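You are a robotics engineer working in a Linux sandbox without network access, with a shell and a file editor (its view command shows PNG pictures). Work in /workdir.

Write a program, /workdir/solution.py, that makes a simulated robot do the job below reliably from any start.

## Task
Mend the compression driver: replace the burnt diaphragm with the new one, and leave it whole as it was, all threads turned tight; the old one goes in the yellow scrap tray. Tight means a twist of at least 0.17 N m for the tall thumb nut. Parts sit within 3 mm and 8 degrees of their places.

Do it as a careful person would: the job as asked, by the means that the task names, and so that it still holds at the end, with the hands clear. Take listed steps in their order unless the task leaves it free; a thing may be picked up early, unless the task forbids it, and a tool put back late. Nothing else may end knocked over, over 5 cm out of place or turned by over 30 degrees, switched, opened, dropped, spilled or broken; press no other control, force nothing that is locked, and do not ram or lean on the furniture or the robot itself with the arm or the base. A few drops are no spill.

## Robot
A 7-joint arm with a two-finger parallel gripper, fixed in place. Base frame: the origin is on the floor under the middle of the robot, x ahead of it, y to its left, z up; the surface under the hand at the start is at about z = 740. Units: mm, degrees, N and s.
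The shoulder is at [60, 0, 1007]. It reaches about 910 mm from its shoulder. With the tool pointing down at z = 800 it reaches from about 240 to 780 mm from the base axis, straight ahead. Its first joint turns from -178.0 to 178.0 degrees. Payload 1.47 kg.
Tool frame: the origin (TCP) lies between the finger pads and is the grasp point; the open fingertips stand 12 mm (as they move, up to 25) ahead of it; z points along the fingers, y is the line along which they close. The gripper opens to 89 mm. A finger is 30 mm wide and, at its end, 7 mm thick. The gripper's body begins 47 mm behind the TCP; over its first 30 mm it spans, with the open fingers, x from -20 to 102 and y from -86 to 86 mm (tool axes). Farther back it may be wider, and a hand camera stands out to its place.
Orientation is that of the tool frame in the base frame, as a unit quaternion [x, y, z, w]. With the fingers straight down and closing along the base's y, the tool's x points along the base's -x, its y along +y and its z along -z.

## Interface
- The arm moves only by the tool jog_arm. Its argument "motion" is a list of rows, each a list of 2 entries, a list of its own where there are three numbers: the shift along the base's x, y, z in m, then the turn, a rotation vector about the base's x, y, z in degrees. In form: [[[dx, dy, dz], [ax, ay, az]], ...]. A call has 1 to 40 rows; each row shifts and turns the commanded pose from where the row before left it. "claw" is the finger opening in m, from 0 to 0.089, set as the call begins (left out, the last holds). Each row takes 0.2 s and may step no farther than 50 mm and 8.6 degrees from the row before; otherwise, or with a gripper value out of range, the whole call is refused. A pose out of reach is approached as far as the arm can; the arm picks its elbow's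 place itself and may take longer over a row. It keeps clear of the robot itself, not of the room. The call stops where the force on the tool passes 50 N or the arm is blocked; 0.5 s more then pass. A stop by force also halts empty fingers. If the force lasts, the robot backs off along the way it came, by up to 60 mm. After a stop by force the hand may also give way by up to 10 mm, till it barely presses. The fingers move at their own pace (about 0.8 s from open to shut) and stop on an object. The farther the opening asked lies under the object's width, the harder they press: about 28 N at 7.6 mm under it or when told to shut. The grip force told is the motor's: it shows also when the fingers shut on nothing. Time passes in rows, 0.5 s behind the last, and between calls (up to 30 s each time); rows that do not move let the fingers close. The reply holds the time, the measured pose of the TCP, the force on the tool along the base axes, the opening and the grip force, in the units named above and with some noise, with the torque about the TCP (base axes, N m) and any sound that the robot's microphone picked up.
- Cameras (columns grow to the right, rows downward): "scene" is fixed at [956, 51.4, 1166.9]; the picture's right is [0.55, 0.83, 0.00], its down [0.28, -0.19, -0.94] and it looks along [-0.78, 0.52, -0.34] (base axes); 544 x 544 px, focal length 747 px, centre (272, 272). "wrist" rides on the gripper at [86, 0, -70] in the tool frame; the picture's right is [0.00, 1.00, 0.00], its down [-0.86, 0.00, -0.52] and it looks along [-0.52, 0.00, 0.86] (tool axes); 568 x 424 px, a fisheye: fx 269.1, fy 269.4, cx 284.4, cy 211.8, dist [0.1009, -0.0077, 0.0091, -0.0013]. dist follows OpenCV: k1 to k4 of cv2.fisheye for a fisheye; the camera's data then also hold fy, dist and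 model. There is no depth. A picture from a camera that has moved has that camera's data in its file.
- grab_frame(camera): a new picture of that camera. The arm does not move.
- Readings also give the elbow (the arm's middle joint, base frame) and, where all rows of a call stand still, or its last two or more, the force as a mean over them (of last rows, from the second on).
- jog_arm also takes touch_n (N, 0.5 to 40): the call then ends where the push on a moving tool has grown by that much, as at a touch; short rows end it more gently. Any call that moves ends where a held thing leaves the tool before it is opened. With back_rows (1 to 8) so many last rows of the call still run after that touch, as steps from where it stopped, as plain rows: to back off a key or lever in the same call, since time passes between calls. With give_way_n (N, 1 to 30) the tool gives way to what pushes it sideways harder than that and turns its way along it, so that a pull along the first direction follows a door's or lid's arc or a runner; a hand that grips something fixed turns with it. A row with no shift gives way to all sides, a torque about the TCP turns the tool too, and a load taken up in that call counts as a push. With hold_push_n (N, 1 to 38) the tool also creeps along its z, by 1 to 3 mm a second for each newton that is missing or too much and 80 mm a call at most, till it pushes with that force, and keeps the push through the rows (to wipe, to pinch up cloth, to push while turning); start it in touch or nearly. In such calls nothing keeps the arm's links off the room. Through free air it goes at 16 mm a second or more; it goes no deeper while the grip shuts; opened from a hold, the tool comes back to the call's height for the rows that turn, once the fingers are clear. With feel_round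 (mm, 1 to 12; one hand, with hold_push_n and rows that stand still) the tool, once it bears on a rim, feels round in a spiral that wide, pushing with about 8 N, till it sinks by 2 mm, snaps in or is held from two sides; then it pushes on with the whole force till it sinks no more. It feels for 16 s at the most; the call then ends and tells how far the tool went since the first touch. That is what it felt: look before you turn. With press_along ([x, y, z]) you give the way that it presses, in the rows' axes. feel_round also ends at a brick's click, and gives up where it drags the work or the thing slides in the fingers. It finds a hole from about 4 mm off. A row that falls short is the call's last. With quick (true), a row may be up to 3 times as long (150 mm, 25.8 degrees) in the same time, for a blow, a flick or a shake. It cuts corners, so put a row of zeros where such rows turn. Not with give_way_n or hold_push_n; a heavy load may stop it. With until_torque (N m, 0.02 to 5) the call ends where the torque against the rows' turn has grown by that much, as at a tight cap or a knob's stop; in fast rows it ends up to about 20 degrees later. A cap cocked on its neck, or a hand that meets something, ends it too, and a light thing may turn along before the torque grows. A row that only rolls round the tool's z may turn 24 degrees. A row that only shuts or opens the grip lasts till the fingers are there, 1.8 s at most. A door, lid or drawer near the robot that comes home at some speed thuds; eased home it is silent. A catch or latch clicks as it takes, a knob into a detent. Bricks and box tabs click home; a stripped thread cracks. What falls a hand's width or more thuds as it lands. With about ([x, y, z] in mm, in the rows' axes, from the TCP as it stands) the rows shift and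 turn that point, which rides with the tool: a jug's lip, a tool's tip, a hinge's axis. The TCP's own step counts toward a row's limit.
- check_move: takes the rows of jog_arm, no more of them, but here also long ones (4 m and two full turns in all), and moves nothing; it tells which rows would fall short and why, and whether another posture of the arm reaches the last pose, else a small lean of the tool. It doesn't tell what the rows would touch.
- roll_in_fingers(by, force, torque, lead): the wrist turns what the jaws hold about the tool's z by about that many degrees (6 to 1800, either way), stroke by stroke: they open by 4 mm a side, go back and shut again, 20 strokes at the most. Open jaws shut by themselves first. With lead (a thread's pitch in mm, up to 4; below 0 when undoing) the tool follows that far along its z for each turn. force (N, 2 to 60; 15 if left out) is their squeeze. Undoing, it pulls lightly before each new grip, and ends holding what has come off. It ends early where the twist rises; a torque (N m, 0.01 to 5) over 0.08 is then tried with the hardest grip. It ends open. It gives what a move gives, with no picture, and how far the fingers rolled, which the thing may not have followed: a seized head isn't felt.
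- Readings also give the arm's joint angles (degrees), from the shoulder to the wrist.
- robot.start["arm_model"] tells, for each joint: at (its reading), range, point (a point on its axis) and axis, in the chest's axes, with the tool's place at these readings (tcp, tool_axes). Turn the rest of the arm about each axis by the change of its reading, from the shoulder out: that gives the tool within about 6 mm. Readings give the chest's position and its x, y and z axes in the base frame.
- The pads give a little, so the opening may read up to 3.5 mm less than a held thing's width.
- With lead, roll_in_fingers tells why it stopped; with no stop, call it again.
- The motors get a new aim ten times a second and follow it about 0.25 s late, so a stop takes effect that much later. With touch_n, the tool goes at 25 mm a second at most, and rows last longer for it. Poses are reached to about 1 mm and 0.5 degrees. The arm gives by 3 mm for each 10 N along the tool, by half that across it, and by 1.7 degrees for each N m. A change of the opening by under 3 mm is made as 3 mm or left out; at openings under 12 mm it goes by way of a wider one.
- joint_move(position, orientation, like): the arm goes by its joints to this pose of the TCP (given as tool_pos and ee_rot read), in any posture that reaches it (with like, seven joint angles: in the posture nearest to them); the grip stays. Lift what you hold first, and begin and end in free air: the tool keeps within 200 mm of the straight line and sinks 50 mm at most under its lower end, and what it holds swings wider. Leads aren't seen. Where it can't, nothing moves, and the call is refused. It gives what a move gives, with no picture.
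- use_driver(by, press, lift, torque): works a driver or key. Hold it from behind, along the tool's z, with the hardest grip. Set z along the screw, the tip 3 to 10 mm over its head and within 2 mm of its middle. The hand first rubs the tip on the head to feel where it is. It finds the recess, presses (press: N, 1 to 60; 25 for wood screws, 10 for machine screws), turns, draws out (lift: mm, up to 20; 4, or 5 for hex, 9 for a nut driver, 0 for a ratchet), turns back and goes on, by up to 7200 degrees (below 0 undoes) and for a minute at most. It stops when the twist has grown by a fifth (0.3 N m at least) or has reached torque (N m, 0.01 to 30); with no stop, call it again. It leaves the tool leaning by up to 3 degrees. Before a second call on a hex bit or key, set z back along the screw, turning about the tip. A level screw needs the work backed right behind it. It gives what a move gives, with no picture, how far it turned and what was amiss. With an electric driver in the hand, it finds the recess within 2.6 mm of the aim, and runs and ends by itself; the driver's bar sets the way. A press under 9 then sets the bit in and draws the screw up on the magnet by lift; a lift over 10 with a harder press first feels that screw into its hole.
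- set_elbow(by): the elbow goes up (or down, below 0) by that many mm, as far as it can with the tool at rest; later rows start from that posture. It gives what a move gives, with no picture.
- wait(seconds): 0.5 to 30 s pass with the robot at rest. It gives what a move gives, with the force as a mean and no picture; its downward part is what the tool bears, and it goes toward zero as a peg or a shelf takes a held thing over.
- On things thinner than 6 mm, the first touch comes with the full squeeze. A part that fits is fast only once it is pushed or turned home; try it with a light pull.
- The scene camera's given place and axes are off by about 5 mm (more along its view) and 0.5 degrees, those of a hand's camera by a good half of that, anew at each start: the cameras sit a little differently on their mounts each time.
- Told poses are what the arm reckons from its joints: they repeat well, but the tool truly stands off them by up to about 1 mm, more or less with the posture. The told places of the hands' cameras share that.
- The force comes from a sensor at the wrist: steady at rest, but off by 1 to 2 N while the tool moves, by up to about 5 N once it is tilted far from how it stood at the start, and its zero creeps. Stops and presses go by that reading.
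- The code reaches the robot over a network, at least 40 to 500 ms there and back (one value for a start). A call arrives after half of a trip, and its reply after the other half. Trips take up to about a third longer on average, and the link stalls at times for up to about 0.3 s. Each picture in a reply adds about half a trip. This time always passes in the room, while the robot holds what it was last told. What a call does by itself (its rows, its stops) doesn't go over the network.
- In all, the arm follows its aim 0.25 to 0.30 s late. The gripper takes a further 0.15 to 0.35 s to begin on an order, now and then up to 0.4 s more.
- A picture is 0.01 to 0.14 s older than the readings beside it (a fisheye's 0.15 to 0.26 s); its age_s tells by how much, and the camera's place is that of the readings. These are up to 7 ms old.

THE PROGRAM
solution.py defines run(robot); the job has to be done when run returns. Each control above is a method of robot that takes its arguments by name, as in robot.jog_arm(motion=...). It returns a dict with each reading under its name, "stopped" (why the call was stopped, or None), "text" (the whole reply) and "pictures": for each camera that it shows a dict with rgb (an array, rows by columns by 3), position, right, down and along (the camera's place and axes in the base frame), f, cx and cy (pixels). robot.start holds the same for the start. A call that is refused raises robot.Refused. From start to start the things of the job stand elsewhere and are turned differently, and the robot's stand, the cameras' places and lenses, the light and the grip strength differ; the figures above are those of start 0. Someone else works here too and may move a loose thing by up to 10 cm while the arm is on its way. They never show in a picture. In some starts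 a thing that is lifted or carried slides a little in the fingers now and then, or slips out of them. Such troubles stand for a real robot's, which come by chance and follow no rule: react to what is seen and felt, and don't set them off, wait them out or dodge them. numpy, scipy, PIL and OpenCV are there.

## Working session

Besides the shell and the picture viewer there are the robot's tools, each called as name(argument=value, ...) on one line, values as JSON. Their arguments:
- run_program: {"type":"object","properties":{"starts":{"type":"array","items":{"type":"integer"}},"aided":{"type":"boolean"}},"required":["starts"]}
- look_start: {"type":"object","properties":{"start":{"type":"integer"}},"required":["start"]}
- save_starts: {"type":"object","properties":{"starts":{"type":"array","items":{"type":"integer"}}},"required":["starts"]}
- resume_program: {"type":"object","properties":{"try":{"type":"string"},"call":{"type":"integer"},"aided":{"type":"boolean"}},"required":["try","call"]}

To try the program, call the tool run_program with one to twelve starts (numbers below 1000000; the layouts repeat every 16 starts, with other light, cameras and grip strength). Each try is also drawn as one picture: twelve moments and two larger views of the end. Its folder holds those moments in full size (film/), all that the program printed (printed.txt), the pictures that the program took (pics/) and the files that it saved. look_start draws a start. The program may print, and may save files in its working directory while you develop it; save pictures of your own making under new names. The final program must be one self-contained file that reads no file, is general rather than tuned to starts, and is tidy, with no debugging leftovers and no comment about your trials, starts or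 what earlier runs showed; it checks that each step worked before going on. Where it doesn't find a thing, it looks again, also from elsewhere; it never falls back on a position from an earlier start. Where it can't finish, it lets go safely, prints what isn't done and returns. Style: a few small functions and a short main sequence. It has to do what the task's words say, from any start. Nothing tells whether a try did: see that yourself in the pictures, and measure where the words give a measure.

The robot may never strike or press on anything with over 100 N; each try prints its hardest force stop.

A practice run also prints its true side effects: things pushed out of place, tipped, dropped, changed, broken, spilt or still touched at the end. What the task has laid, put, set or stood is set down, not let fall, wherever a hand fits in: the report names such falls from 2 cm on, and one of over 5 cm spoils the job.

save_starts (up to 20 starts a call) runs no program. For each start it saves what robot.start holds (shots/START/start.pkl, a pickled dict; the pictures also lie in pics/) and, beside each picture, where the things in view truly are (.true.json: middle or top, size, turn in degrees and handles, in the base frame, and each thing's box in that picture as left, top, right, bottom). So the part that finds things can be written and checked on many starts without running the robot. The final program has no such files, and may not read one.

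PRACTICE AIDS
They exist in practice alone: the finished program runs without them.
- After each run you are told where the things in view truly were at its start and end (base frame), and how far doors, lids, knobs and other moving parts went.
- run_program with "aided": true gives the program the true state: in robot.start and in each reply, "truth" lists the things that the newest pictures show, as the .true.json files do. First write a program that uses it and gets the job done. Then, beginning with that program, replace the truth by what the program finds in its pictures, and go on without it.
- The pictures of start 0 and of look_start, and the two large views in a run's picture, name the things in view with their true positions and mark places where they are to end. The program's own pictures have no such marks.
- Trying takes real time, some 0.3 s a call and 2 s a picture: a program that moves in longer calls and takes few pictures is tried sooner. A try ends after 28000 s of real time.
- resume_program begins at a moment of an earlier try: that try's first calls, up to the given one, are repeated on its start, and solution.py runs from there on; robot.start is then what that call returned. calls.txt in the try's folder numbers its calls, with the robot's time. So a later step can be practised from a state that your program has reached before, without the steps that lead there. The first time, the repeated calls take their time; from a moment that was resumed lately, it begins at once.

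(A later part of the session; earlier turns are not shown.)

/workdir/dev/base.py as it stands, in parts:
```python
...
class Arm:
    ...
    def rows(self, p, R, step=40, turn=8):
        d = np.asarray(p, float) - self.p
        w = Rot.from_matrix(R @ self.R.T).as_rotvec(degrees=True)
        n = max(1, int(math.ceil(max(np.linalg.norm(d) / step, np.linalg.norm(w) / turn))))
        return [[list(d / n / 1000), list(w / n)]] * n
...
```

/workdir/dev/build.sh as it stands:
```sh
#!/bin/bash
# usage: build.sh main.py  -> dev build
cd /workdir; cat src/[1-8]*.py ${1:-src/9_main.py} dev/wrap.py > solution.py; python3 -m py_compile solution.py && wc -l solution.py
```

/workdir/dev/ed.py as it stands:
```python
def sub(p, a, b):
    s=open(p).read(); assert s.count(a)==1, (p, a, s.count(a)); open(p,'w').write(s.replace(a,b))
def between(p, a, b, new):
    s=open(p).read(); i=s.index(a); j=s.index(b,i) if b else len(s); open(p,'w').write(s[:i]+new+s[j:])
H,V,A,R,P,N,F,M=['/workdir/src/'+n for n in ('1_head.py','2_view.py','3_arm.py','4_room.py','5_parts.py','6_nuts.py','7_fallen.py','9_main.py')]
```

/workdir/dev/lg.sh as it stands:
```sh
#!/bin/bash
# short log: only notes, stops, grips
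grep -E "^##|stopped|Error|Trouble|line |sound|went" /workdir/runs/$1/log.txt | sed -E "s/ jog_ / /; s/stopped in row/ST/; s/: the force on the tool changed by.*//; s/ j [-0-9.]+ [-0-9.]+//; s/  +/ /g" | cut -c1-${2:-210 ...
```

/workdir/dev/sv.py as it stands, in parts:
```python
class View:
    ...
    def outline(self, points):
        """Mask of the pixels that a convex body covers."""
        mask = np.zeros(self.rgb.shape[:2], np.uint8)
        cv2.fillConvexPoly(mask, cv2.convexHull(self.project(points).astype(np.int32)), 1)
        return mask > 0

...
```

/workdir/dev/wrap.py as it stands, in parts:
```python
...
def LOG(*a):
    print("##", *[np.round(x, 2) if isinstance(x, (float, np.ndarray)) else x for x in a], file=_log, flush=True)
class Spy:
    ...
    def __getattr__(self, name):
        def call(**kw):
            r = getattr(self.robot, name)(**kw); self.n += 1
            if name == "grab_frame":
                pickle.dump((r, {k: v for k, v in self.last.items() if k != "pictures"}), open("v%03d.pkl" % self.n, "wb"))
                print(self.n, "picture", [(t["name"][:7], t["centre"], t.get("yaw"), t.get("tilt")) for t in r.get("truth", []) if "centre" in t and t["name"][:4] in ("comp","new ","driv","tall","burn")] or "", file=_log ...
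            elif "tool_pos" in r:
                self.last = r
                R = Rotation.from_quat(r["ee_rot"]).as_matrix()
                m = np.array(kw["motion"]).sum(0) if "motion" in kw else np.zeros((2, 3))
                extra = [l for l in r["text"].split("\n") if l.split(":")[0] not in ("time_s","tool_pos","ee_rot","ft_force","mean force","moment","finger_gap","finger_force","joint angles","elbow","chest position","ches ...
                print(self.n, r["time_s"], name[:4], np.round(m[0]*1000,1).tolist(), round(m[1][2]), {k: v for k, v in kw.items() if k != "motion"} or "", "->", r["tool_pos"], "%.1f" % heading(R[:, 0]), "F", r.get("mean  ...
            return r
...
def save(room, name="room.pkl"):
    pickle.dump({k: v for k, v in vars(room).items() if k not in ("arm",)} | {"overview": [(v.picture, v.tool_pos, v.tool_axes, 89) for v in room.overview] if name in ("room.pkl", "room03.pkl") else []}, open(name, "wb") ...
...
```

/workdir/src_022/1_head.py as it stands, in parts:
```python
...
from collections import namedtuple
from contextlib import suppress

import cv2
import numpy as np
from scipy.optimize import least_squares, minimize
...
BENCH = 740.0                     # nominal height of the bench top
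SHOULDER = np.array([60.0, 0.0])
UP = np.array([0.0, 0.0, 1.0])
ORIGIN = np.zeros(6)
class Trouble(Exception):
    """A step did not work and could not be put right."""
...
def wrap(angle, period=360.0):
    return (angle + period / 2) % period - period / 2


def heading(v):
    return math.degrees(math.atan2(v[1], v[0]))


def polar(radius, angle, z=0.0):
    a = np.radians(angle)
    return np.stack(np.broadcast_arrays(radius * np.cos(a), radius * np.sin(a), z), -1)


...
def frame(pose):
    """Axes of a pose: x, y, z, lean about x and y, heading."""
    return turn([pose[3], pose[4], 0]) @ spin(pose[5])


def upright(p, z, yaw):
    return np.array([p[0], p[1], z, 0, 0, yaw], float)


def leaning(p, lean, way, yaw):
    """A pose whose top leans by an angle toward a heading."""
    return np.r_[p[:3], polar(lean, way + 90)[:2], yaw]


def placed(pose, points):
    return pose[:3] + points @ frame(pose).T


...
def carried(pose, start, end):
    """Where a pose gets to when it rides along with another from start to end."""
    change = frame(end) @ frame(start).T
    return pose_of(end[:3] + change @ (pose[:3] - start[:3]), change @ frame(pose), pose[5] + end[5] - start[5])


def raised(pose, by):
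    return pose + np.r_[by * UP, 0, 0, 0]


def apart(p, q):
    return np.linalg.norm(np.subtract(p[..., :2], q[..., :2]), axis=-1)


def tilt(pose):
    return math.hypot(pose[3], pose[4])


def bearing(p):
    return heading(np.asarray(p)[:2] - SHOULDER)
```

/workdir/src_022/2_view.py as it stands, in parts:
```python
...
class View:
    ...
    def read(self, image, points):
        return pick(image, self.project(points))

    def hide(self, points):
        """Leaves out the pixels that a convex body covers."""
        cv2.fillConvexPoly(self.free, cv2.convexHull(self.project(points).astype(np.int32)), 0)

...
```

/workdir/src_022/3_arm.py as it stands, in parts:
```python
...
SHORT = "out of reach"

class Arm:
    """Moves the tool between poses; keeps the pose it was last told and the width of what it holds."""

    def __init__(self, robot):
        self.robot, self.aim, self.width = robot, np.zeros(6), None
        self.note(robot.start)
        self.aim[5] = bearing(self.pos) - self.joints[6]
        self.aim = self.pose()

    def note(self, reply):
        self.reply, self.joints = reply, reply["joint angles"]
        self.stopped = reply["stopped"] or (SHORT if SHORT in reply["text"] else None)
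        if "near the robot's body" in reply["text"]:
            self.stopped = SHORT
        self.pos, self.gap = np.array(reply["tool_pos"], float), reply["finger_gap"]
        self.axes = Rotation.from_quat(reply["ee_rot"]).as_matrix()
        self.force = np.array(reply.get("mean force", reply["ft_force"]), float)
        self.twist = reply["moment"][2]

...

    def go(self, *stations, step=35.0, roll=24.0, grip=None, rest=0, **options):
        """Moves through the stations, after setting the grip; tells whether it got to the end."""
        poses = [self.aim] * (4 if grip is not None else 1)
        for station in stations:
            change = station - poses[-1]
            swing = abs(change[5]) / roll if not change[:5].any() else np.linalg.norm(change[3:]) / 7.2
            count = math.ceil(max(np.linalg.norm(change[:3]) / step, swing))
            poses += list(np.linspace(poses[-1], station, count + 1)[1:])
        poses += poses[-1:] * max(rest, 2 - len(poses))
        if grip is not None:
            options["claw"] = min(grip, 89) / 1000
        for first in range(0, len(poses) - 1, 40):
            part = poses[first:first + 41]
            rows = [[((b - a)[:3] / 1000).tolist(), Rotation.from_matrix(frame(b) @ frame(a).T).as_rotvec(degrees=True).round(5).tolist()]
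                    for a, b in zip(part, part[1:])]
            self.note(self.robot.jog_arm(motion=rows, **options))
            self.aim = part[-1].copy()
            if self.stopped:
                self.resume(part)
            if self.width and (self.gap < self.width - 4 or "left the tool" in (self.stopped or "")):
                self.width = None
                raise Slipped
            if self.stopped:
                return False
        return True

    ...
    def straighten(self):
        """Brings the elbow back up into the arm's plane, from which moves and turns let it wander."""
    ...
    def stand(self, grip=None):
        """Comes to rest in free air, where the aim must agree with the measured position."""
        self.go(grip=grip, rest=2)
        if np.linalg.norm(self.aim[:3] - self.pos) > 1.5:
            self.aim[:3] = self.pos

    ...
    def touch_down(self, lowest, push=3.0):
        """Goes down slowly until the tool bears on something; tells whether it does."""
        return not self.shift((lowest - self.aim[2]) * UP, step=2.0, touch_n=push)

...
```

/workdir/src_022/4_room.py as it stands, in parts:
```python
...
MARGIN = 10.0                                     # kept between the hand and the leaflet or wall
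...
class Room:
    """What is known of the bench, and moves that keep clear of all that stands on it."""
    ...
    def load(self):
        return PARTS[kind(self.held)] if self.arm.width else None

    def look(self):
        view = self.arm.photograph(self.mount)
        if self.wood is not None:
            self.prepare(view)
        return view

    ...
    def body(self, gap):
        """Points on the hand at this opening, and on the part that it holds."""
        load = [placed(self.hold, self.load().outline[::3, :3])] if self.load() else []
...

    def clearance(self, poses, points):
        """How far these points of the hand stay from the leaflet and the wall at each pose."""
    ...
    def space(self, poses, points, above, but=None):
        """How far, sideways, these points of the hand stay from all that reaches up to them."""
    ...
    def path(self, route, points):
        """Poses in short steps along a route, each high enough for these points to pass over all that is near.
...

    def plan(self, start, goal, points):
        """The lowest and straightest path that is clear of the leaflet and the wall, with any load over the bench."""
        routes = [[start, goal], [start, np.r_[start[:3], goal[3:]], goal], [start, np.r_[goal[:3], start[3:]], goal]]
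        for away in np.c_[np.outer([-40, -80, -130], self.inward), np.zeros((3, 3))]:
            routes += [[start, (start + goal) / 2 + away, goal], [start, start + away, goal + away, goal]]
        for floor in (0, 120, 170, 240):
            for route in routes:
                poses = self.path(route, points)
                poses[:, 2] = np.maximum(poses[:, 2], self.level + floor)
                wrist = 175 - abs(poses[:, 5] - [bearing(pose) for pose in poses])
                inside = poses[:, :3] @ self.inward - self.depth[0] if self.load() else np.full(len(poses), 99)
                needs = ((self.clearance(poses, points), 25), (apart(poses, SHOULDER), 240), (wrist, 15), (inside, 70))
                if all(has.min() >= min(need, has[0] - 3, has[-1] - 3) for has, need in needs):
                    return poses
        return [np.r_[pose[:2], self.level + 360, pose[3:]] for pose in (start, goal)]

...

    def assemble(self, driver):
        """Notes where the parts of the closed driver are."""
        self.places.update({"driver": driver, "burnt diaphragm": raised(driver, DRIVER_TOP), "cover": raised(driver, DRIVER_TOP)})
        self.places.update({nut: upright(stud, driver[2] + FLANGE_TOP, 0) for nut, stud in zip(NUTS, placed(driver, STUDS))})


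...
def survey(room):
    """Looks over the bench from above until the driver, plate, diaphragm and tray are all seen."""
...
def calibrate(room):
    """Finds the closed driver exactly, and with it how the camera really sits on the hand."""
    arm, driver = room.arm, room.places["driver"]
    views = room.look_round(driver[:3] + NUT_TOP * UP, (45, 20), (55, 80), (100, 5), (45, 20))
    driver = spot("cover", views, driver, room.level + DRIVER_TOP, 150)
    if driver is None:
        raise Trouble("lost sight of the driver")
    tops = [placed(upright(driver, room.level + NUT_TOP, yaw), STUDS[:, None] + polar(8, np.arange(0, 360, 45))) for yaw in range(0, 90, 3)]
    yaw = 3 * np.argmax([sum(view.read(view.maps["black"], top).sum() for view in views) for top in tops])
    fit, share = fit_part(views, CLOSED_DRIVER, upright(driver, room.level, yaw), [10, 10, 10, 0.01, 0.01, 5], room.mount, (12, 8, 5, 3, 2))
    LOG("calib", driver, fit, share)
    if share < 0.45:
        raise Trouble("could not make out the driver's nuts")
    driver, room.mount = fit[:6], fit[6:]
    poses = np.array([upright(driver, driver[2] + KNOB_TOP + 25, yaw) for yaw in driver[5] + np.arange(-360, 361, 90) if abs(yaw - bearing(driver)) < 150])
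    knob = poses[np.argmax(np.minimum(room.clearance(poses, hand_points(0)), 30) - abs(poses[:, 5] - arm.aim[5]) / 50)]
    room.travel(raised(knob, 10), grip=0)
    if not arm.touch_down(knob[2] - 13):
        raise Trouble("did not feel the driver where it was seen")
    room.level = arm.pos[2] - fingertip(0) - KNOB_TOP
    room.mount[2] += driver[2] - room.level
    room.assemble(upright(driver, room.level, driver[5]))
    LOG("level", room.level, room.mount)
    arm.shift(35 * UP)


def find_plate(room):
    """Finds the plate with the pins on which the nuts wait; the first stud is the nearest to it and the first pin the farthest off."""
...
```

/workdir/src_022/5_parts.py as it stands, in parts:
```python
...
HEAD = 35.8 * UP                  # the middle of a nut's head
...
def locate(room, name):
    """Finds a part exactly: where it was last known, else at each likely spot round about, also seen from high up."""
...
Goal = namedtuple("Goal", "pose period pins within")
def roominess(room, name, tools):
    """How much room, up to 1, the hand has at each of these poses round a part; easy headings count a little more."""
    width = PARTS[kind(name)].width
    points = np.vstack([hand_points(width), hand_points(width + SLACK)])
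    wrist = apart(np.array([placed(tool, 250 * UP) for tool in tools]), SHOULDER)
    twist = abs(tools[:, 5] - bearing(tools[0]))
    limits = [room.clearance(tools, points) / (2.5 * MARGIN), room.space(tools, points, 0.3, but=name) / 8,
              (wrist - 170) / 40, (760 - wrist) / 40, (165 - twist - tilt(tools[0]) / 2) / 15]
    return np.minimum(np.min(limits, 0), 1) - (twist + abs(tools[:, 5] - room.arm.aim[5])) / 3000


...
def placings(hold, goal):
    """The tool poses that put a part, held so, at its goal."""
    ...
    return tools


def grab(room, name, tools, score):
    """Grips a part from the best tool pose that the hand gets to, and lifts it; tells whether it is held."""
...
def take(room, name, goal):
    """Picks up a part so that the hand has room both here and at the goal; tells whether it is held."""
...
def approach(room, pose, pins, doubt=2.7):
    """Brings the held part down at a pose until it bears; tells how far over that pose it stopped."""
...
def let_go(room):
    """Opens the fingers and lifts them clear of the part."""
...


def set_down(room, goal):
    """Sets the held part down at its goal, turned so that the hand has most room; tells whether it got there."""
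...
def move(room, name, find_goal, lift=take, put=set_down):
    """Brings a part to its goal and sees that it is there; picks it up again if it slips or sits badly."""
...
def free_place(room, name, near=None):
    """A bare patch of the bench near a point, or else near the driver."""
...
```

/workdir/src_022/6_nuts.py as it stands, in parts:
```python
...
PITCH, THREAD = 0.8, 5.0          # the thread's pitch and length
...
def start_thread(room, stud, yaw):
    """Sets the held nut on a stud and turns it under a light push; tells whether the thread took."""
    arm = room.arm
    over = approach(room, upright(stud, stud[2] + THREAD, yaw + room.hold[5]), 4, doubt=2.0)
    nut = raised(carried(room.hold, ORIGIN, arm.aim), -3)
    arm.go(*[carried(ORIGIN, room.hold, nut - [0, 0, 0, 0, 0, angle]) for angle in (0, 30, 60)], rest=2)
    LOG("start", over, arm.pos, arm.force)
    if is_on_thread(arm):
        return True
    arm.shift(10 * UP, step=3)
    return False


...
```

```bash
cd /workdir && awk '$1>=487 && $1<=499' runs/022_start112/log.txt | grep -v picture | cut -c1-200; echo; for s in 112 113 114 115 116 117 118 119; do python3 - $s <<'E'
import re,sys,numpy as np
L=open('/workdir/runs/022_start%s/log.txt'%sys.argv[1]).read().split('\n'); R=[]
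for l in L:
    m=re.search(r'F \[([^\]]*)\] M \[([^\]]*)\]',l)
    if m: F=np.array(eval(m[1])); M=np.array(eval(m[2])); R.append((np.linalg.norm(F),np.linalg.norm(M[:2]),l.split()[0]))
R.sort(reverse=True); print(sys.argv[1],[(round(a,1),round(b,2),c) for a,b,c in R[:5]], 'maxM',[(round(float(a),1),round(float(b),2),c) for a,b,c in sorted(R,key=lambda r:-r[1])[:3]])
E
done | sed 's/np.float64//g'
```

```text
487 1277.8 jog_ [-0.0, -0.0, -24.0] 0 {'touch_n': 4} -> [2.6, 403.6, 803.3] 98.6 F [0.2, -3.3, -0.7] M [0.5, 0.04, 0.01] g 35.1 0.2 j -7.0 -1.6  
488 1280.0 jog_ [0.0, 0.0, 0.0] 0 {'claw': 0.0128} -> [2.6, 403.7, 803.5] 98.6 F [0.11, -3.33, -0.63] M [0.51, 0.03, 0.01] g 24.0 27.9 j -7.0 -1.5  
489 1282.2 jog_ [0.0, 0.0, 20.0] 0  -> [2.1, 403.7, 823.7] 98.6 F [-0.2, -3.2, -1.2] M [0.48, -0.01, 0.0] g 24.0 28.0 j -6.8 -0.9  
490 1284.3 jog_ [326.5, 69.1, 52.7] 106  -> [75.0, 419.1, 817.7] 122.6 F [-0.3, -3.4, -0.7] M [0.51, -0.03, 0.0] g 12.3 0.1 j -9.3 -36.4 stopped in row 7: the held thing left the tool; the commanded p
491 1285.5 jog_ [0.0, 0.0, 40.0] 0  -> [75.7, 418.4, 857.9] 122.5 F [0.0, -3.4, -1.2] M [0.5, 0.01, 0.0] g 12.3 0.2 j -8.8 -35.2  
492 1290.2 jog_ [23.5, 7.5, -36.6] 75 {'claw': 0.07} -> [98.5, 427.5, 821.3] -162.1 F [-0.1, -3.3, -0.8] M [0.51, -0.01, 0.01] g 69.6 0.0 j -4.8 -113.7  
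493 1291.4 jog_ [0.0, 0.0, 0.0] 0  -> [98.4, 427.4, 821.4] -162.2 F [-0.18, -3.35, -0.73] M [0.5, -0.02, 0.01] g 69.6 0.0 j -4.9 -113.6  
495 1299.5 jog_ [-65.5, 9.1, 10.0] -220  -> [34.4, 436.8, 831.2] -22.3 F [0.0, -3.1, -0.8] M [0.47, 0.01, 0.01] g 69.6 0.1 j -13.9 114.0  
496 1300.7 jog_ [0.0, 0.0, 0.0] 0  -> [34.5, 436.8, 831.2] -22.1 F [-0.03, -3.06, -0.8] M [0.46, 0.0, 0.01] g 69.6 0.1 j -13.9 113.8  
498 1313.3 jog_ [-12.1, -56.1, 9.1] -1  -> [22.2, 380.2, 839.8] -23.0 F [0.1, -3.3, -1.0] M [0.51, 0.04, 0.0] g 69.6 0.1 j -12.0 120.1  
499 1314.5 jog_ [0.0, 0.0, 0.0] 0  -> [22.5, 380.5, 839.8] -23.1 F [-0.05, -3.07, -0.63] M [0.46, 0.0, 0.01] g 69.6 0.0 j -12.0 120.1  

112 [((9.4), (0.13), '67'), ((9.2), (0.69), '580'), ((8.6), (0.54), '404'), ((8.6), (0.67), '626'), ((7.6), (0.35), '205')] maxM [(2.5, 0.73, '659'), (2.1, 0.71, '663'), (1.9, 0.7, '668')]
113 [((12.4), (0.06), '496'), ((10.1), (0.09), '119'), ((9.5), (0.16), '400'), ((9.2), (0.09), '70'), ((9.1), (0.1), '543')] maxM [(0.4, 0.34, '360'), (5.5, 0.23, '493'), (3.4, 0.23, '578')]
114 [((10.6), (0.09), '646'), ((10.3), (0.17), '696'), ((9.7), (0.09), '693'), ((9.0), (0.14), '88'), ((8.7), (0.16), '513')] maxM [(1.4, 0.19, '736'), (7.1, 0.18, '249'), (10.3, 0.17, '696')]
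115 [((9.6), (0.07), '521'), ((8.5), (0.09), '577'), ((8.2), (0.18), '420'), ((7.8), (0.09), '469'), ((7.7), (0.01), '422')] maxM [(2.4, 0.34, '653'), (2.4, 0.27, '652'), (3.0, 0.27, '654')]
116 [((10.4), (0.05), '197'), ((9.9), (0.04), '559'), ((9.6), (0.13), '153'), ((9.5), (0.08), '77'), ((9.5), (0.19), '486')] maxM [(5.6, 0.34, '122'), (2.5, 0.27, '121'), (5.8, 0.23, '437')]
117 [((9.8), (0.14), '108'), ((8.7), (0.16), '151'), ((7.6), (0.19), '195'), ((6.6), (0.14), '564'), ((6.4), (0.09), '518')] maxM [(2.3, 0.29, '94'), (2.2, 0.22, '639'), (4.8, 0.21, '666')]
118 [((10.0), (0.13), '471'), ((9.1), (0.14), '229'), ((9.1), (0.05), '185'), ((8.7), (0.05), '86'), ((8.6), (0.15), '139')] maxM [(0.9, 0.18, '388'), (7.8, 0.18, '60'), (2.7, 0.18, '588')]
119 [((10.9), (0.17), '613'), ((10.5), (0.06), '449'), ((9.3), (0.09), '137'), ((9.1), (0.17), '79'), ((9.0), (0.2), '559')] maxM [(2.0, 0.29, '461'), (7.2, 0.26, '615'), (1.0, 0.23, '291')]
```

```bash
cd /workdir && cat runs/02[12]_*/log.txt | grep -oE "\[['\"][a-zA-Z].*\]$" | grep -v "out of reach" | sed -E 's/[0-9.-]+/N/g' | cut -c1-200 | sort | uniq -c | sort -rn | head
```

```text
    436 ['stops so far: N']
      6 ['the tool went since the first touch: [N, N, N]']
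      1 ['stops so far: N, the hardest at N N']
```

```bash
cd /workdir && python3 - <<'E'
exec(open('dev/ed.py').read())
between(A,'class Arm:','    def note(self, reply):','''def rows(poses):
    """The shifts and turns that lead from each pose to the next."""
    return [[((b - a)[:3] / 1000).tolist(), Rotation.from_matrix(frame(b) @ frame(a).T).as_rotvec(degrees=True).round(5).tolist()]
            for a, b in zip(poses, poses[1:])]


class Arm:
    """Moves the tool between poses; keeps the pose it was last told and the width of what it holds."""

    def __init__(self, robot):
        self.robot, self.aim, self.width, self.tare = robot, np.zeros(6), None, np.zeros(3)
        self.note(robot.start)
        self.aim[5] = bearing(self.pos) - self.joints[6]
        self.aim = self.pose()

''')
sub(A,'''reply["ft_force"]), float)
''','''reply["ft_force"]), float) - self.tare
''')
between(A,'    def go(self, *stations','            self.aim = part[-1].copy()','''    def steps(self, stations, step=35.0):
        """Poses from the aim through the stations, each within a row of the one before."""
        poses = [self.aim]
        for station in stations:
            change = station - poses[-1]
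            swing = np.linalg.norm(change[3:]) / (7.2 if change[:5].any() else 24)
            poses += list(np.linspace(poses[-1], station, 1 + math.ceil(max(np.linalg.norm(change[:3]) / step, swing)))[1:])
        return poses

    def reaches(self, stations):
        poses = self.steps(stations)
        return "fall short" not in self.robot.check_move(motion=rows(poses[::math.ceil(len(poses) / 39)] + poses[-1:]))["text"]

    def go(self, *stations, step=35.0, grip=None, rest=0, **options):
        """Moves through the stations, after setting the grip; tells whether it got to the end."""
        poses = self.steps(stations, step)
        if grip is not None:
            poses, options["claw"] = poses[:1] * 3 + poses, min(grip, 89) / 1000
        poses += poses[-1:] * max(rest, 2 - len(poses))
        for first in range(0, len(poses) - 1, 40):
            part = poses[first:first + 41]
            self.note(self.robot.jog_arm(motion=rows(part), **options))
''')
sub(A,'''        """Comes to rest in free air, where the aim must agree with the measured position."""
        self.go(grip=grip, rest=2)
''','''        """Comes to rest in free air, where the force is nought and the aim agrees with the measured position."""
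        self.go(grip=grip, rest=2)
        self.tare = self.tare + self.force
''')
between(R,'    def plan(self, start, goal, points):','    def assemble(self, driver):','''    def routes(self, start, goal, points):
        """Paths clear of the leaflet and the wall, with any load over the bench: the lowest and straightest first."""
        routes = [[start, goal], [start, np.r_[start[:3], goal[3:]], goal], [start, np.r_[goal[:3], start[3:]], goal]]
        depths, inward = np.array([start[:3], goal[:3]]) @ self.inward, np.r_[self.inward, 0, 0, 0]
        for away in (20, 50, 90, 140):
            corners = np.array([start, goal]) - np.outer(depths - depths.min() + away - 15, inward)
            routes += [[start, (start + goal) / 2 - 1.5 * away * inward, goal], [start, *corners, goal]]
        paths = cache(lambda k: self.path(routes[k], points))
        for floor, k in product((0, 120, 170, 240), range(len(routes))):
            poses = np.maximum(paths(k), np.r_[-np.inf, -np.inf, self.level + floor, [-np.inf] * 3])
            wrist = 175 - abs(poses[:, 5] - [bearing(pose) for pose in poses])
            inside = poses[:, :3] @ self.inward - self.depth[0] if self.load() else np.full(len(poses), 99)
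            needs = ((self.clearance(poses, points), 25), (apart(poses, SHOULDER), 240), (wrist, 15), (inside, 70))
            if all(has.min() >= min(need, has[0] - 3, has[-1] - 3) for has, need in needs):
                yield [*poses, goal]
        yield [np.r_[pose[:2], self.level + 360, pose[3:]] for pose in (start, goal)] + [goal]

    def travel(self, goal, grip=None):
        """Goes over and round all that is in the way to the goal; tells whether the arm reaches it."""
        arm = self.arm
        for attempt in range(2):
            if attempt or not self.load():
                arm.straighten()
            route = next(filter(arm.reaches, self.routes(arm.aim, goal, self.body(max(arm.gap, grip or 0)))), None)
            if route and arm.go(*route, grip=grip):
                if not self.load():
                    arm.straighten()
                return True
            if route and arm.stopped != SHORT:
                raise Trouble("the hand met something on its way")
        return False

    def lookouts(self, p, rise, ahead, points):
        """The poses, by heading, from which the camera can look at a point; higher and farther out where room is short."""
        for extra in (0, 25, 50, 100, 200):
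            over = p + rise * UP + extra * (UP - self.inward / 2)
            poses = np.array([upright(over - polar(ahead, yaw), over[2], yaw) for yaw in bearing(p) + np.arange(-150, 151, 10.0)])
            radius = apart(poses, SHOULDER)
            free = (self.clearance(poses, points) > 1.5 * MARGIN) & (self.space(poses, points, 12) > 12)
            free &= (radius > 210) & (radius < 705 - (over[2] - BENCH - 120) / 3)
            if free.sum() >= 6:
                return poses[free]
        raise Trouble("the hand has no room to look")

    def look_round(self, p, *plan):
        """Pictures of a point, each from a height and a distance, at headings spread as widely as there is room."""
        arm, part, views = self.arm, self.load(), []
        gap = 70 if part is None else arm.gap
        for k, (rise, ahead) in enumerate(plan):
            poses = self.lookouts(p, rise, ahead, self.body(gap))
            if not views:
                flip = abs(poses[0, 5] - arm.aim[5]) > abs(poses[-1, 5] - arm.aim[5])
            share = np.linspace(0.15, 0.85, len(plan))[::-1 if flip else 1][k]
            yaw = poses[round(share * (len(poses) - 1)), 5] if len(plan) > 1 else arm.aim[5]
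            for pose in poses[np.argsort(abs(poses[:, 5] - yaw))[:16:5]]:
                if self.travel(pose, grip=gap if abs(arm.gap - gap) > 3 else None):
                    break
            views.append(self.look())
            if part is not None:
                views[-1].hide(placed(carried(self.hold, ORIGIN, arm.pose()), part.outline[:, :3] * [1.1, 1.1, 1]))
        return views

''')
sub(R,'''    room.travel(raised(knob, 10), grip=0)
    if not arm.touch_down(knob[2] - 13):''','''    if not (room.travel(raised(knob, 10), grip=0) and arm.touch_down(knob[2] - 13)):''')
sub(H,'''from contextlib import suppress
''','''from contextlib import suppress
from functools import cache
from itertools import product
''')
sub(P,'(760 - wrist) / 40','(740 - wrist) / 30')
sub(N,'''    over = approach(room, upright(stud, stud[2] + THREAD, yaw + room.hold[5]), 4, doubt=2.0)
''','''    over = approach(room, upright(stud, stud[2] + THREAD, yaw + room.hold[5]), 4, doubt=2.0)
    if over == math.inf:
        return False
''')
sub(F,'''        room.travel(raised(tool, 25))''','''''') if 'room.travel(raised(tool, 25))' in open(F).read() else None
sub('/workdir/dev/wrap.py','''            elif "tool_pos" in r:''','''            elif name == "check_move":
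                if "fall short" in r["text"]: print(self.n, "check", len(kw["motion"]), r["text"][:200].replace("\\n", " "), file=_log, flush=True)
            elif "tool_pos" in r:''')
sub('/workdir/dev/wrap.py','''"joint angles","elbow"''','''"joint angles","stops so far","elbow"''')
E
grep -n "roll=" src/*.py; grep -n "\.plan(" src/*.py dev/e15.py
```

```text
dev/e15.py:12:            P=list(room.plan(arm.aim,tool,room.body(25))); k=min(int(share*len(P)),len(P)-1)
```

```bash
cd /workdir && cat > dev/e16.py <<'E'

def run(robot):
    room=Room(Arm(robot)); arm=room.arm
    survey(room); calibrate(room); find_plate(room); save(room,"room03.pkl")
    rng=np.random.default_rng(int(abs(arm.pos[0]*100))); pending=[]; go=arm.go; count=[10]
    def dropping(*P,**kw):
        if not(pending and arm.width and len(P)>5): return go(*P,**kw)
        share=pending.pop(); k=min(int(share*len(P)),len(P)-1); P=list(P); w=arm.width
        go(*P[:k+1]); arm.width=None; LOG("DROP",room.held,share,arm.pos)
        Q=arm.steps(P[k:k+4])+[P[min(k+3,len(P)-1)]]
        arm.note(robot.jog_arm(motion=rows(Q),claw=(w+12)/1000)); arm.aim=Q[-1].copy()
        raise Slipped
    arm.go=dropping
    def step(name,goal,share=None,*a):
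        LOG("===== step",count[0],name,goal.__name__,arm.reply["time_s"]); save(room,"room%02d.pkl"%count[0]); count[0]+=1
        if share is not None: pending.append(share)
        move(room,name,goal,*a); pending.clear()
    def upturn(name):
        locate(room,name); place=free_place(room,name); take(room,name,place)
        tool=placings(room.hold,place); tool=tool[roominess(room,name,tool).argmax()]; room.travel(tool+[0,0,2,0,0,0]); arm.touch_down(tool[2]-4)
        arm.go(leaning(arm.aim[:3]+polar(25,arm.aim[5]),30,arm.aim[5],arm.aim[5]),step=5); let_go(room); room.places[name]=upright(arm.aim,room.level,0)
        nut=locate(room,name); head,way=placed(nut,HEAD),heading(frame(nut)[:,2]); LOG("lying",nut)
        tools=np.array([leaning(placed(leaning(head,-40,way,way),np.array([6,0,20])),-40,way,bearing(head)+wrap(y-bearing(head))) for y in (way,way+180)])
        if tilt(nut)>45 and grab(room,name,tools,roominess(room,name,tools)):
            h=heading(frame(room.hold)[:,2]); nuts=[carried(room.hold,ORIGIN,leaning(ORIGIN,48,h+y,y)) for y in range(0,360,20)]
            goals=[Goal(np.r_[place.pose[:3]+9*UP-frame(n)@HEAD,n[3:]],360,0,30) for n in nuts]
            set_down(room,max(goals,key=lambda g:roominess(room,name,placings(room.hold,g)).max()))
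    try:
        for name in ("nut 1","nut 2","nut 4"): step(name,parking_pin,None,unscrew)
        step("nut 3",parking_pin,rng.uniform(0,.35),unscrew)
        step("cover",free_place,rng.uniform(0,.8))
        step("burnt diaphragm",tray_floor,rng.uniform(0.1,.9))
        step("new diaphragm",diaphragm_seat,rng.uniform(.5,1))
        step("new diaphragm",free_place,rng.uniform(0,.8))
        step("new diaphragm",diaphragm_seat,rng.uniform(.3,1))
        step("cover",cover_seat,rng.uniform(.3,1))
        step("cover",free_place,rng.uniform(0,.8))
        step("cover",cover_seat,rng.uniform(.3,1))
        LOG("===== upturn"); upturn("nut 3"); step("nut 3",parking_pin,None,unscrew); print("all ok")
    except Trouble as t: print(count[0]-1,t)
E
dev/build.sh dev/e16.py
```

```text
1369 solution.py
```

run_program(starts=[2,9,11,12], aided=true)

```text
start 2: the program ran to its end; ended at 946 s after 400 calls; force stops 0; side effects: none; picture: runs/023_start2/film.png
truly, at the start (base frame, mm): compression driver middle [298.0, 506.0, 773.0], turned -17.0 degrees; new diaphragm middle [148.0, 299.0, 748.0], turned 24.0 degrees; driver cover middle [298.0, 506.0, 809.0], turned -17.0 degrees; tall thumb nut middle [257.0, 484.0, 819.0], turned -17.0 degrees; tall thumb nut middle [320.0, 465.0, 819.0], turned -17.0 degrees; tall thumb nut middle [339.0, 528.0, 819.0], turned -17.0 degrees; tall thumb nut middle [276.0, 547.0, 819.0], turned -17.0 degrees; yellow scrap tray top [455.0, 422.0, 744.0], turned 0.0 degrees; leaflet middle [-67.0, 532.0, 873.0], turned -1.0 degrees
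truly, at the end (base frame, mm): compression driver middle [298.0, 506.0, 773.0], turned -17.0 degrees; new diaphragm middle [148.0, 299.0, 748.0], turned 24.0 degrees; driver cover middle [278.0, 396.0, 783.0], turned -19.0 degrees; tall thumb nut middle [-103.0, 354.0, 769.0], turned 135.0 degrees; tall thumb nut middle [-48.0, 355.0, 769.0], turned 33.0 degrees; tall thumb nut middle [-47.0, 409.0, 769.0], turned -87.0 degrees; tall thumb nut middle [-102.0, 410.0, 769.0], turned 174.0 degrees; burnt diaphragm middle [298.0, 506.0, 798.0], turned -17.0 degrees; yellow scrap tray top [455.0, 422.0, 744.0], turned 0.0 degrees; scrap tray middle [455.0, 422.0, 754.0], turned 0.0 degrees; leaflet middle [-67.0, 532.0, 873.0], turned -1.0 degrees
the nut slipped from the fingers
the cover slipped from the fingers
14 did not find the cover

start 9: the program ran to its end; ended at 1052 s after 477 calls; force stops 0; side effects: hf burnt is still touched; picture: runs/023_start9/film.png
truly, at the start (base frame, mm): compression driver middle [316.0, 471.0, 773.0], turned -30.0 degrees; new diaphragm middle [49.0, 494.0, 752.0], turned -133.0 degrees; driver cover middle [316.0, 471.0, 809.0], turned -30.0 degrees; tall thumb nut middle [271.0, 459.0, 819.0], turned -30.0 degrees; tall thumb nut middle [328.0, 426.0, 819.0], turned -30.0 degrees; tall thumb nut middle [361.0, 483.0, 819.0], turned -30.0 degrees; tall thumb nut middle [304.0, 516.0, 819.0], turned -30.0 degrees; yellow scrap tray top [505.0, 472.0, 744.0], turned 0.0 degrees
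truly, at the end (base frame, mm): compression driver middle [316.0, 471.0, 773.0], turned -30.0 degrees; new diaphragm middle [78.0, 487.0, 748.0], turned -129.0 degrees; driver cover middle [216.0, 389.0, 759.0], turned -24.0 degrees; tall thumb nut middle [3.0, 460.0, 769.0], turned 117.0 degrees; burnt diaphragm middle [380.0, 362.0, 753.0], turned -115.0 degrees; yellow scrap tray top [505.0, 472.0, 744.0], turned 0.0 degrees; scrap tray middle [505.0, 472.0, 754.0], turned 0.0 degrees
truly, parts that move: electric cross screwdriver shaft turns from 0 (shut) to 360 (open) degrees: -0 at the start, -0 to -0 on the way, -0 at the end; way bar (green end pushed in: it drives in; red: o slides from -5 (shut) to 5 (open) mm: 5 at the start, 5 to 5 on the way, 5 at the end
the nut slipped from the fingers
the cover slipped from the fingers
the burnt diaphragm slipped from the fingers
15 could not bring the burnt diaphragm to its place

start 11: the program ran to its end; ended at 851 s after 390 calls; force stops 0; side effects: none; picture: runs/023_start11/film.png
truly, at the start (base frame, mm): compression driver middle [293.0, 479.0, 773.0], turned -20.0 degrees; new diaphragm middle [157.0, 416.0, 748.0], turned -92.0 degrees; driver cover middle [293.0, 479.0, 809.0], turned -20.0 degrees; tall thumb nut middle [251.0, 459.0, 819.0], turned -20.0 degrees; tall thumb nut middle [313.0, 436.0, 819.0], turned -20.0 degrees; tall thumb nut middle [336.0, 498.0, 819.0], turned -20.0 degrees; tall thumb nut middle [274.0, 521.0, 819.0], turned -20.0 degrees; yellow scrap tray top [505.0, 422.0, 744.0], turned 0.0 degrees; leaflet middle [-12.0, 595.0, 873.0], turned 1.0 degrees
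truly, at the end (base frame, mm): compression driver middle [293.0, 479.0, 773.0], turned -20.0 degrees; new diaphragm middle [157.0, 416.0, 748.0], turned -92.0 degrees; driver cover middle [345.0, 370.0, 777.0], turned -14.0 degrees; tall thumb nut middle [-52.0, 355.0, 769.0], turned 22.0 degrees; tall thumb nut middle [2.0, 355.0, 769.0], turned 21.0 degrees; tall thumb nut middle [3.0, 410.0, 769.0], turned 97.0 degrees; tall thumb nut middle [-52.0, 410.0, 769.0], turned 27.0 degrees; burnt diaphragm middle [293.0, 479.0, 798.0], turned -20.0 degrees; yellow scrap tray top [505.0, 422.0, 744.0], turned 0.0 degrees; scrap tray middle [505.0, 422.0, 754.0], turned 0.0 degrees
the nut slipped from the fingers
the cover slipped from the fingers
14 did not find the cover

start 12: the program ran to its end; ended at 896 s after 396 calls; force stops 0; side effects: hf nut3 is still touched; picture: runs/023_start12/film.png
truly, at the start (base frame, mm): compression driver middle [233.0, 604.0, 773.0], turned 18.0 degrees; new diaphragm middle [124.0, 466.0, 748.0], turned 180.0 degrees; driver cover middle [233.0, 604.0, 809.0], turned 18.0 degrees; tall thumb nut middle [212.0, 563.0, 819.0], turned 18.0 degrees; tall thumb nut middle [275.0, 583.0, 819.0], turned 18.0 degrees; tall thumb nut middle [255.0, 646.0, 819.0], turned 18.0 degrees; tall thumb nut middle [192.0, 626.0, 819.0], turned 18.0 degrees; yellow scrap tray top [405.0, 472.0, 744.0], turned 0.0 degrees; leaflet middle [-85.0, 622.0, 873.0], turned 0.0 degrees; electric cross screwdriver middle [-467.0, 349.0, 899.0], turned 0.0 degrees; way bar (green end pushed in: it drives in; red: o middle [-467.0, 344.0, 848.0], slid to 5.0 (shut -5.0, open 5.0)
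truly, at the end (base frame, mm): compression driver middle [233.0, 604.0, 773.0], turned 18.0 degrees; new diaphragm middle [124.0, 466.0, 748.0], turned 180.0 degrees; driver cover middle [233.0, 604.0, 809.0], turned 18.0 degrees; tall thumb nut middle [-152.0, 404.0, 769.0], turned 116.0 degrees; tall thumb nut middle [-97.0, 404.0, 769.0], turned 61.0 degrees; tall thumb nut middle [310.0, 522.0, 836.0], turned -4.0 degrees; tall thumb nut middle [-153.0, 459.0, 769.0], turned 48.0 degrees; yellow scrap tray top [406.0, 472.0, 744.0], turned 0.0 degrees; scrap tray middle [406.0, 472.0, 754.0], turned 0.0 degrees; leaflet middle [-85.0, 622.0, 873.0], turned 0.0 degrees; small copper coil middle [725.0, 470.0, 750.0], turned 180.0 degrees; nylon clamp washer middle [725.0, 385.0, 744.0], turned 180.0 degrees
truly, parts that move: way bar (green end pushed in: it drives in; red: o slides from -5 (shut) to 5 (open) mm: 5 at the start, 5 to 5 on the way, 5 at the end
the nut slipped from the fingers
13 could not bring the nut to its place
```

```bash
cd /workdir && for s in 2 11 9 12; do echo "=== $s"; dev/lg.sh 023_start$s 170 | awk '/DROP/{p=1} p' | grep -v "square\|hold\|^[0-9].*touch_n\|until_torque" | sed -E 's/last \[[^]]*\] //' | cut -c1-130 | tail -22; grep " picture " runs/023_start$s/log.txt | tail -1 | cut -c1-600; done
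```

```text
=== 2
## locate nut 3 fit [339.79 432.5 741.67 7.76 -3.4 206.35] 0.13
## locate nut 3 fit [337.85 441.04 738.82 0. 0. 206.35] 0.64
## grab nut 3 [337.85 441.04 793.82 0. 0. 122.79] 0.08
## approach nut 3 [-0.34 0.01 0.32]
## locate nut 3 fit [-47.47 408.59 747.07 0. 0. 340.09] 0.73
## ===== step 14 cover free_place 793.2
## free [267.97 349.5 738.9 ] 98.86
## locate cover fit [ 297.83 505.66 788.61 -0. -0. -197.08] 0.68
## grab cover [297.83 505.66 837.21 -0. -0. 69.81] 1.35
## DROP cover 0.44 [283.7 427.1 868. ]
## locate cover fit [ 278.02 393.08 746.73 1.11 -2.79 -177.74] 0.16
## locate cover fit [ 279.77 405.49 745.34 11.08 -1.95 -199.86] 0.2
## locate cover fit [ 279.77 405.49 745.34 11.08 -1.95 -199.86] 0.2
## locate cover fit [ 279.77 405.49 745.34 11.08 -1.95 -199.86] 0.2
## locate cover fit [ 279.77 405.49 745.34 11.08 -1.95 -199.86] 0.2
## locate cover fit [ 279.77 405.49 745.34 11.08 -1.95 -199.86] 0.2
## locate cover fit [ 279.77 405.49 745.34 11.08 -1.95 -199.86] 0.2
## locate cover fit [ 278.53 406.06 747.75 15.11 -4.47 -196.53] 0.22
## locate cover fit [ 278.53 406.06 747.75 15.11 -4.47 -196.53] 0.22
## locate cover fit [ 278.53 406.06 747.75 15.11 -4.47 -196.53] 0.22
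## locate cover fit [ 278.53 406.06 747.75 15.11 -4.47 -196.53] 0.22
## locate cover fit [ 278.53 406.06 747.75 15.11 -4.47 -196.53] 0.22
396 picture [('compres', [298.0, 506.0, 773.0], -17.0, 0), ('new dia', [148.0, 299.0, 748.0], 24.0, 0), ('driver ', [278.0, 396.0, 783.0], -19.0, 28), ('tall th', [-103.0, 354.0, 769.0], 135.0, 0), ('tall th', [-48.0, 355.0, 769.0], 33.0, 0), ('tall th', [-47.0, 409.0, 769.0], -87.0, 0), ('tall th', [-102.0, 410.0, 769.0], 174.0, 0), ('burnt d', [298.0, 506.0, 798.0], -17.0, 0)]
=== 11
## locate nut 3 fit [190.5 461.4 738.5 0. -0. 158.91] 0.08
## locate nut 3 fit [214.16 467.89 740.87 0. -0. 158.91] 0.74
## grab nut 3 [214.16 467.89 795.87 0. -0. 6.76] 0.68
## approach nut 3 [-0.24 0.81 0.37]
## locate nut 3 fit [ 2.05 410.77 748.65 0. 0. 159.71] 0.83
## ===== step 14 cover free_place 717.0
## free [352.98 341.07 740.2 ] 89.58
## locate cover fit [ 292.94 479.14 790.07 -0. -0. -199.59] 0.72
## grab cover [292.94 479.14 838.67 -0. -0. -45.93] 1.35
## DROP cover 0.44 [320.1 416.5 866.4]
## locate cover fit [ 333.88 377.47 739.07 -8.57 4.01 -181.54] 0.1
## locate cover fit [ 342.47 378.06 749.28 8.37 4.71 -202.77] 0.17
## locate cover fit [ 342.47 378.06 749.28 8.37 4.71 -202.77] 0.17
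## locate cover fit [ 342.47 378.06 749.28 8.37 4.71 -202.77] 0.17
## locate cover fit [ 342.47 378.06 749.28 8.37 4.71 -202.77] 0.17
## locate cover fit [ 342.47 378.06 749.28 8.37 4.71 -202.77] 0.17
## locate cover fit [ 342.47 378.06 749.28 8.37 4.71 -202.77] 0.17
## locate cover fit [ 340.01 377.42 750.07 7.61 6.42 -188.69] 0.15
## locate cover fit [ 340.01 377.42 750.07 7.61 6.42 -188.69] 0.15
## locate cover fit [ 340.01 377.42 750.07 7.61 6.42 -188.69] 0.15
## locate cover fit [ 340.01 377.42 750.07 7.61 6.42 -188.69] 0.15
## locate cover fit [ 340.01 377.42 750.07 7.61 6.42 -188.69] 0.15
390 picture [('compres', [293.0, 479.0, 773.0], -20.0, 0), ('new dia', [157.0, 416.0, 748.0], -92.0, 0), ('driver ', [345.0, 370.0, 777.0], -14.0, 20), ('tall th', [-52.0, 355.0, 769.0], 22.0, 0), ('tall th', [2.0, 355.0, 769.0], 21.0, 0), ('tall th', [3.0, 410.0, 769.0], 97.0, 0), ('tall th', [-52.0, 410.0, 769.0], 27.0, 0), ('burnt d', [293.0, 479.0, 798.0], -20.0, 0)]
=== 9
## DROP cover 0.57 [247.4 413.5 867. ]
## locate cover fit [ 215.65 388.65 740.27 -0. -0. -203.62] 0.76
## ===== step 15 burnt diaphragm tray_floor 760.8
## tray [501.59 475.27 740.2 0. 0. 0. ]
## locate burnt diaphragm fit [ 315.45 470.91 790.76 0. -0. -209.85] 0.85
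## grab burnt diaphragm [315.45 470.91 814.96 0. -0. 66.52] 1.34
## DROP burnt diaphragm 0.44 [408.6 473.6 842.2]
## locate burnt diaphragm fit [ 453.33 472.88 736. 2.93 2.05 -173.41] 0.1
## locate burnt diaphragm fit [ 403.12 455.97 747.89 -0. -0. -152.77] 0.53
## grab burnt diaphragm [403.12 455.97 772.09 -0. -0. 173.04] 1.34
## approach burnt diaphragm [-0.33 -0.26 8.01]
## approach burnt diaphragm [0.63 0.68 8.8 ]
## tray [500.39 475.77 740.2 0. 0. 0. ]
## approach burnt diaphragm [-0.39 -0.41 8.95]
## approach burnt diaphragm [-0.3 -0.53 7.54]
## tray [500.89 474.57 740.2 0. 0. 0. ]
## approach burnt diaphragm [ 0.07 -0.41 8.98]
## approach burnt diaphragm [-1.16 -0.37 7.81]
## tray [501.39 475.07 740.2 0. 0. 0. ]
## free [381.78 362.95 740.2 ] 66.0
## approach burnt diaphragm [0.37 0.01 6.93]
## approach burnt diaphragm [-0.23 -0.27 6.96]
472 picture [('compres', [316.0, 471.0, 773.0], -30.0, 0), ('new dia', [78.0, 487.0, 748.0], -129.0, 0), ('driver ', [216.0, 389.0, 759.0], -24.0, 0), ('tall th', [-52.0, 404.0, 769.0], 15.0, 0), ('tall th', [3.0, 405.0, 769.0], 13.0, 0), ('tall th', [3.0, 460.0, 769.0], 117.0, 0), ('tall th', [-52.0, 459.0, 769.0], 9.0, 0), ('burnt d', [382.0, 363.0, 755.0], -115.0, 178)]
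=== 12
## DROP nut 3 0.11 [253.9 591.3 897.1]
## locate nut 3 fit [258.32 548.92 792.99 -0. 0. 45.18] 0.15
## locate nut 3 fit [322.1 415.38 782.62 0. 179. 0. ] 0.52
## free [274.1 415.38 740.1 ] 62.98
## stand_up [322.1 415.38 782.62 0. 179. 0. ] [ -0.41 -0.03 0.01 -0.07 -174.41 -0.04 0.83 -0.68 0.79 -0.72 -169.37 -0.72 -0.39 -2.
## grab nut 3 [329.88 419.51 772. -20. 34.64 30. ] 0.83
## approach nut 3 [ 0.14 0.45 10.41]
## approach nut 3 [ 0.61 0.28 10.87]
## free [263.1 484.93 740.1 ] 63.69
386 picture [('compres', [233.0, 604.0, 773.0], 18.0, 0), ('new dia', [124.0, 466.0, 748.0], 180.0, 0), ('driver ', [233.0, 604.0, 809.0], 18.0, 0), ('tall th', [-152.0, 404.0, 769.0], 116.0, 0), ('tall th', [-97.0, 404.0, 769.0], 61.0, 0), ('tall th', [310.0, 522.0, 826.0], -4.0, 140), ('tall th', [-153.0, 459.0, 769.0], 48.0, 0)]
```

```bash
cd /workdir && python3 - <<'E'
import cv2,numpy as np
ims=[cv2.imread('runs/023_start%d/film.png'%s)[600:1000,120:520] for s in (2,11,9,12)]
cv2.imwrite('pics/a.png',np.hstack(ims))
E
```

```text
(no output)
```

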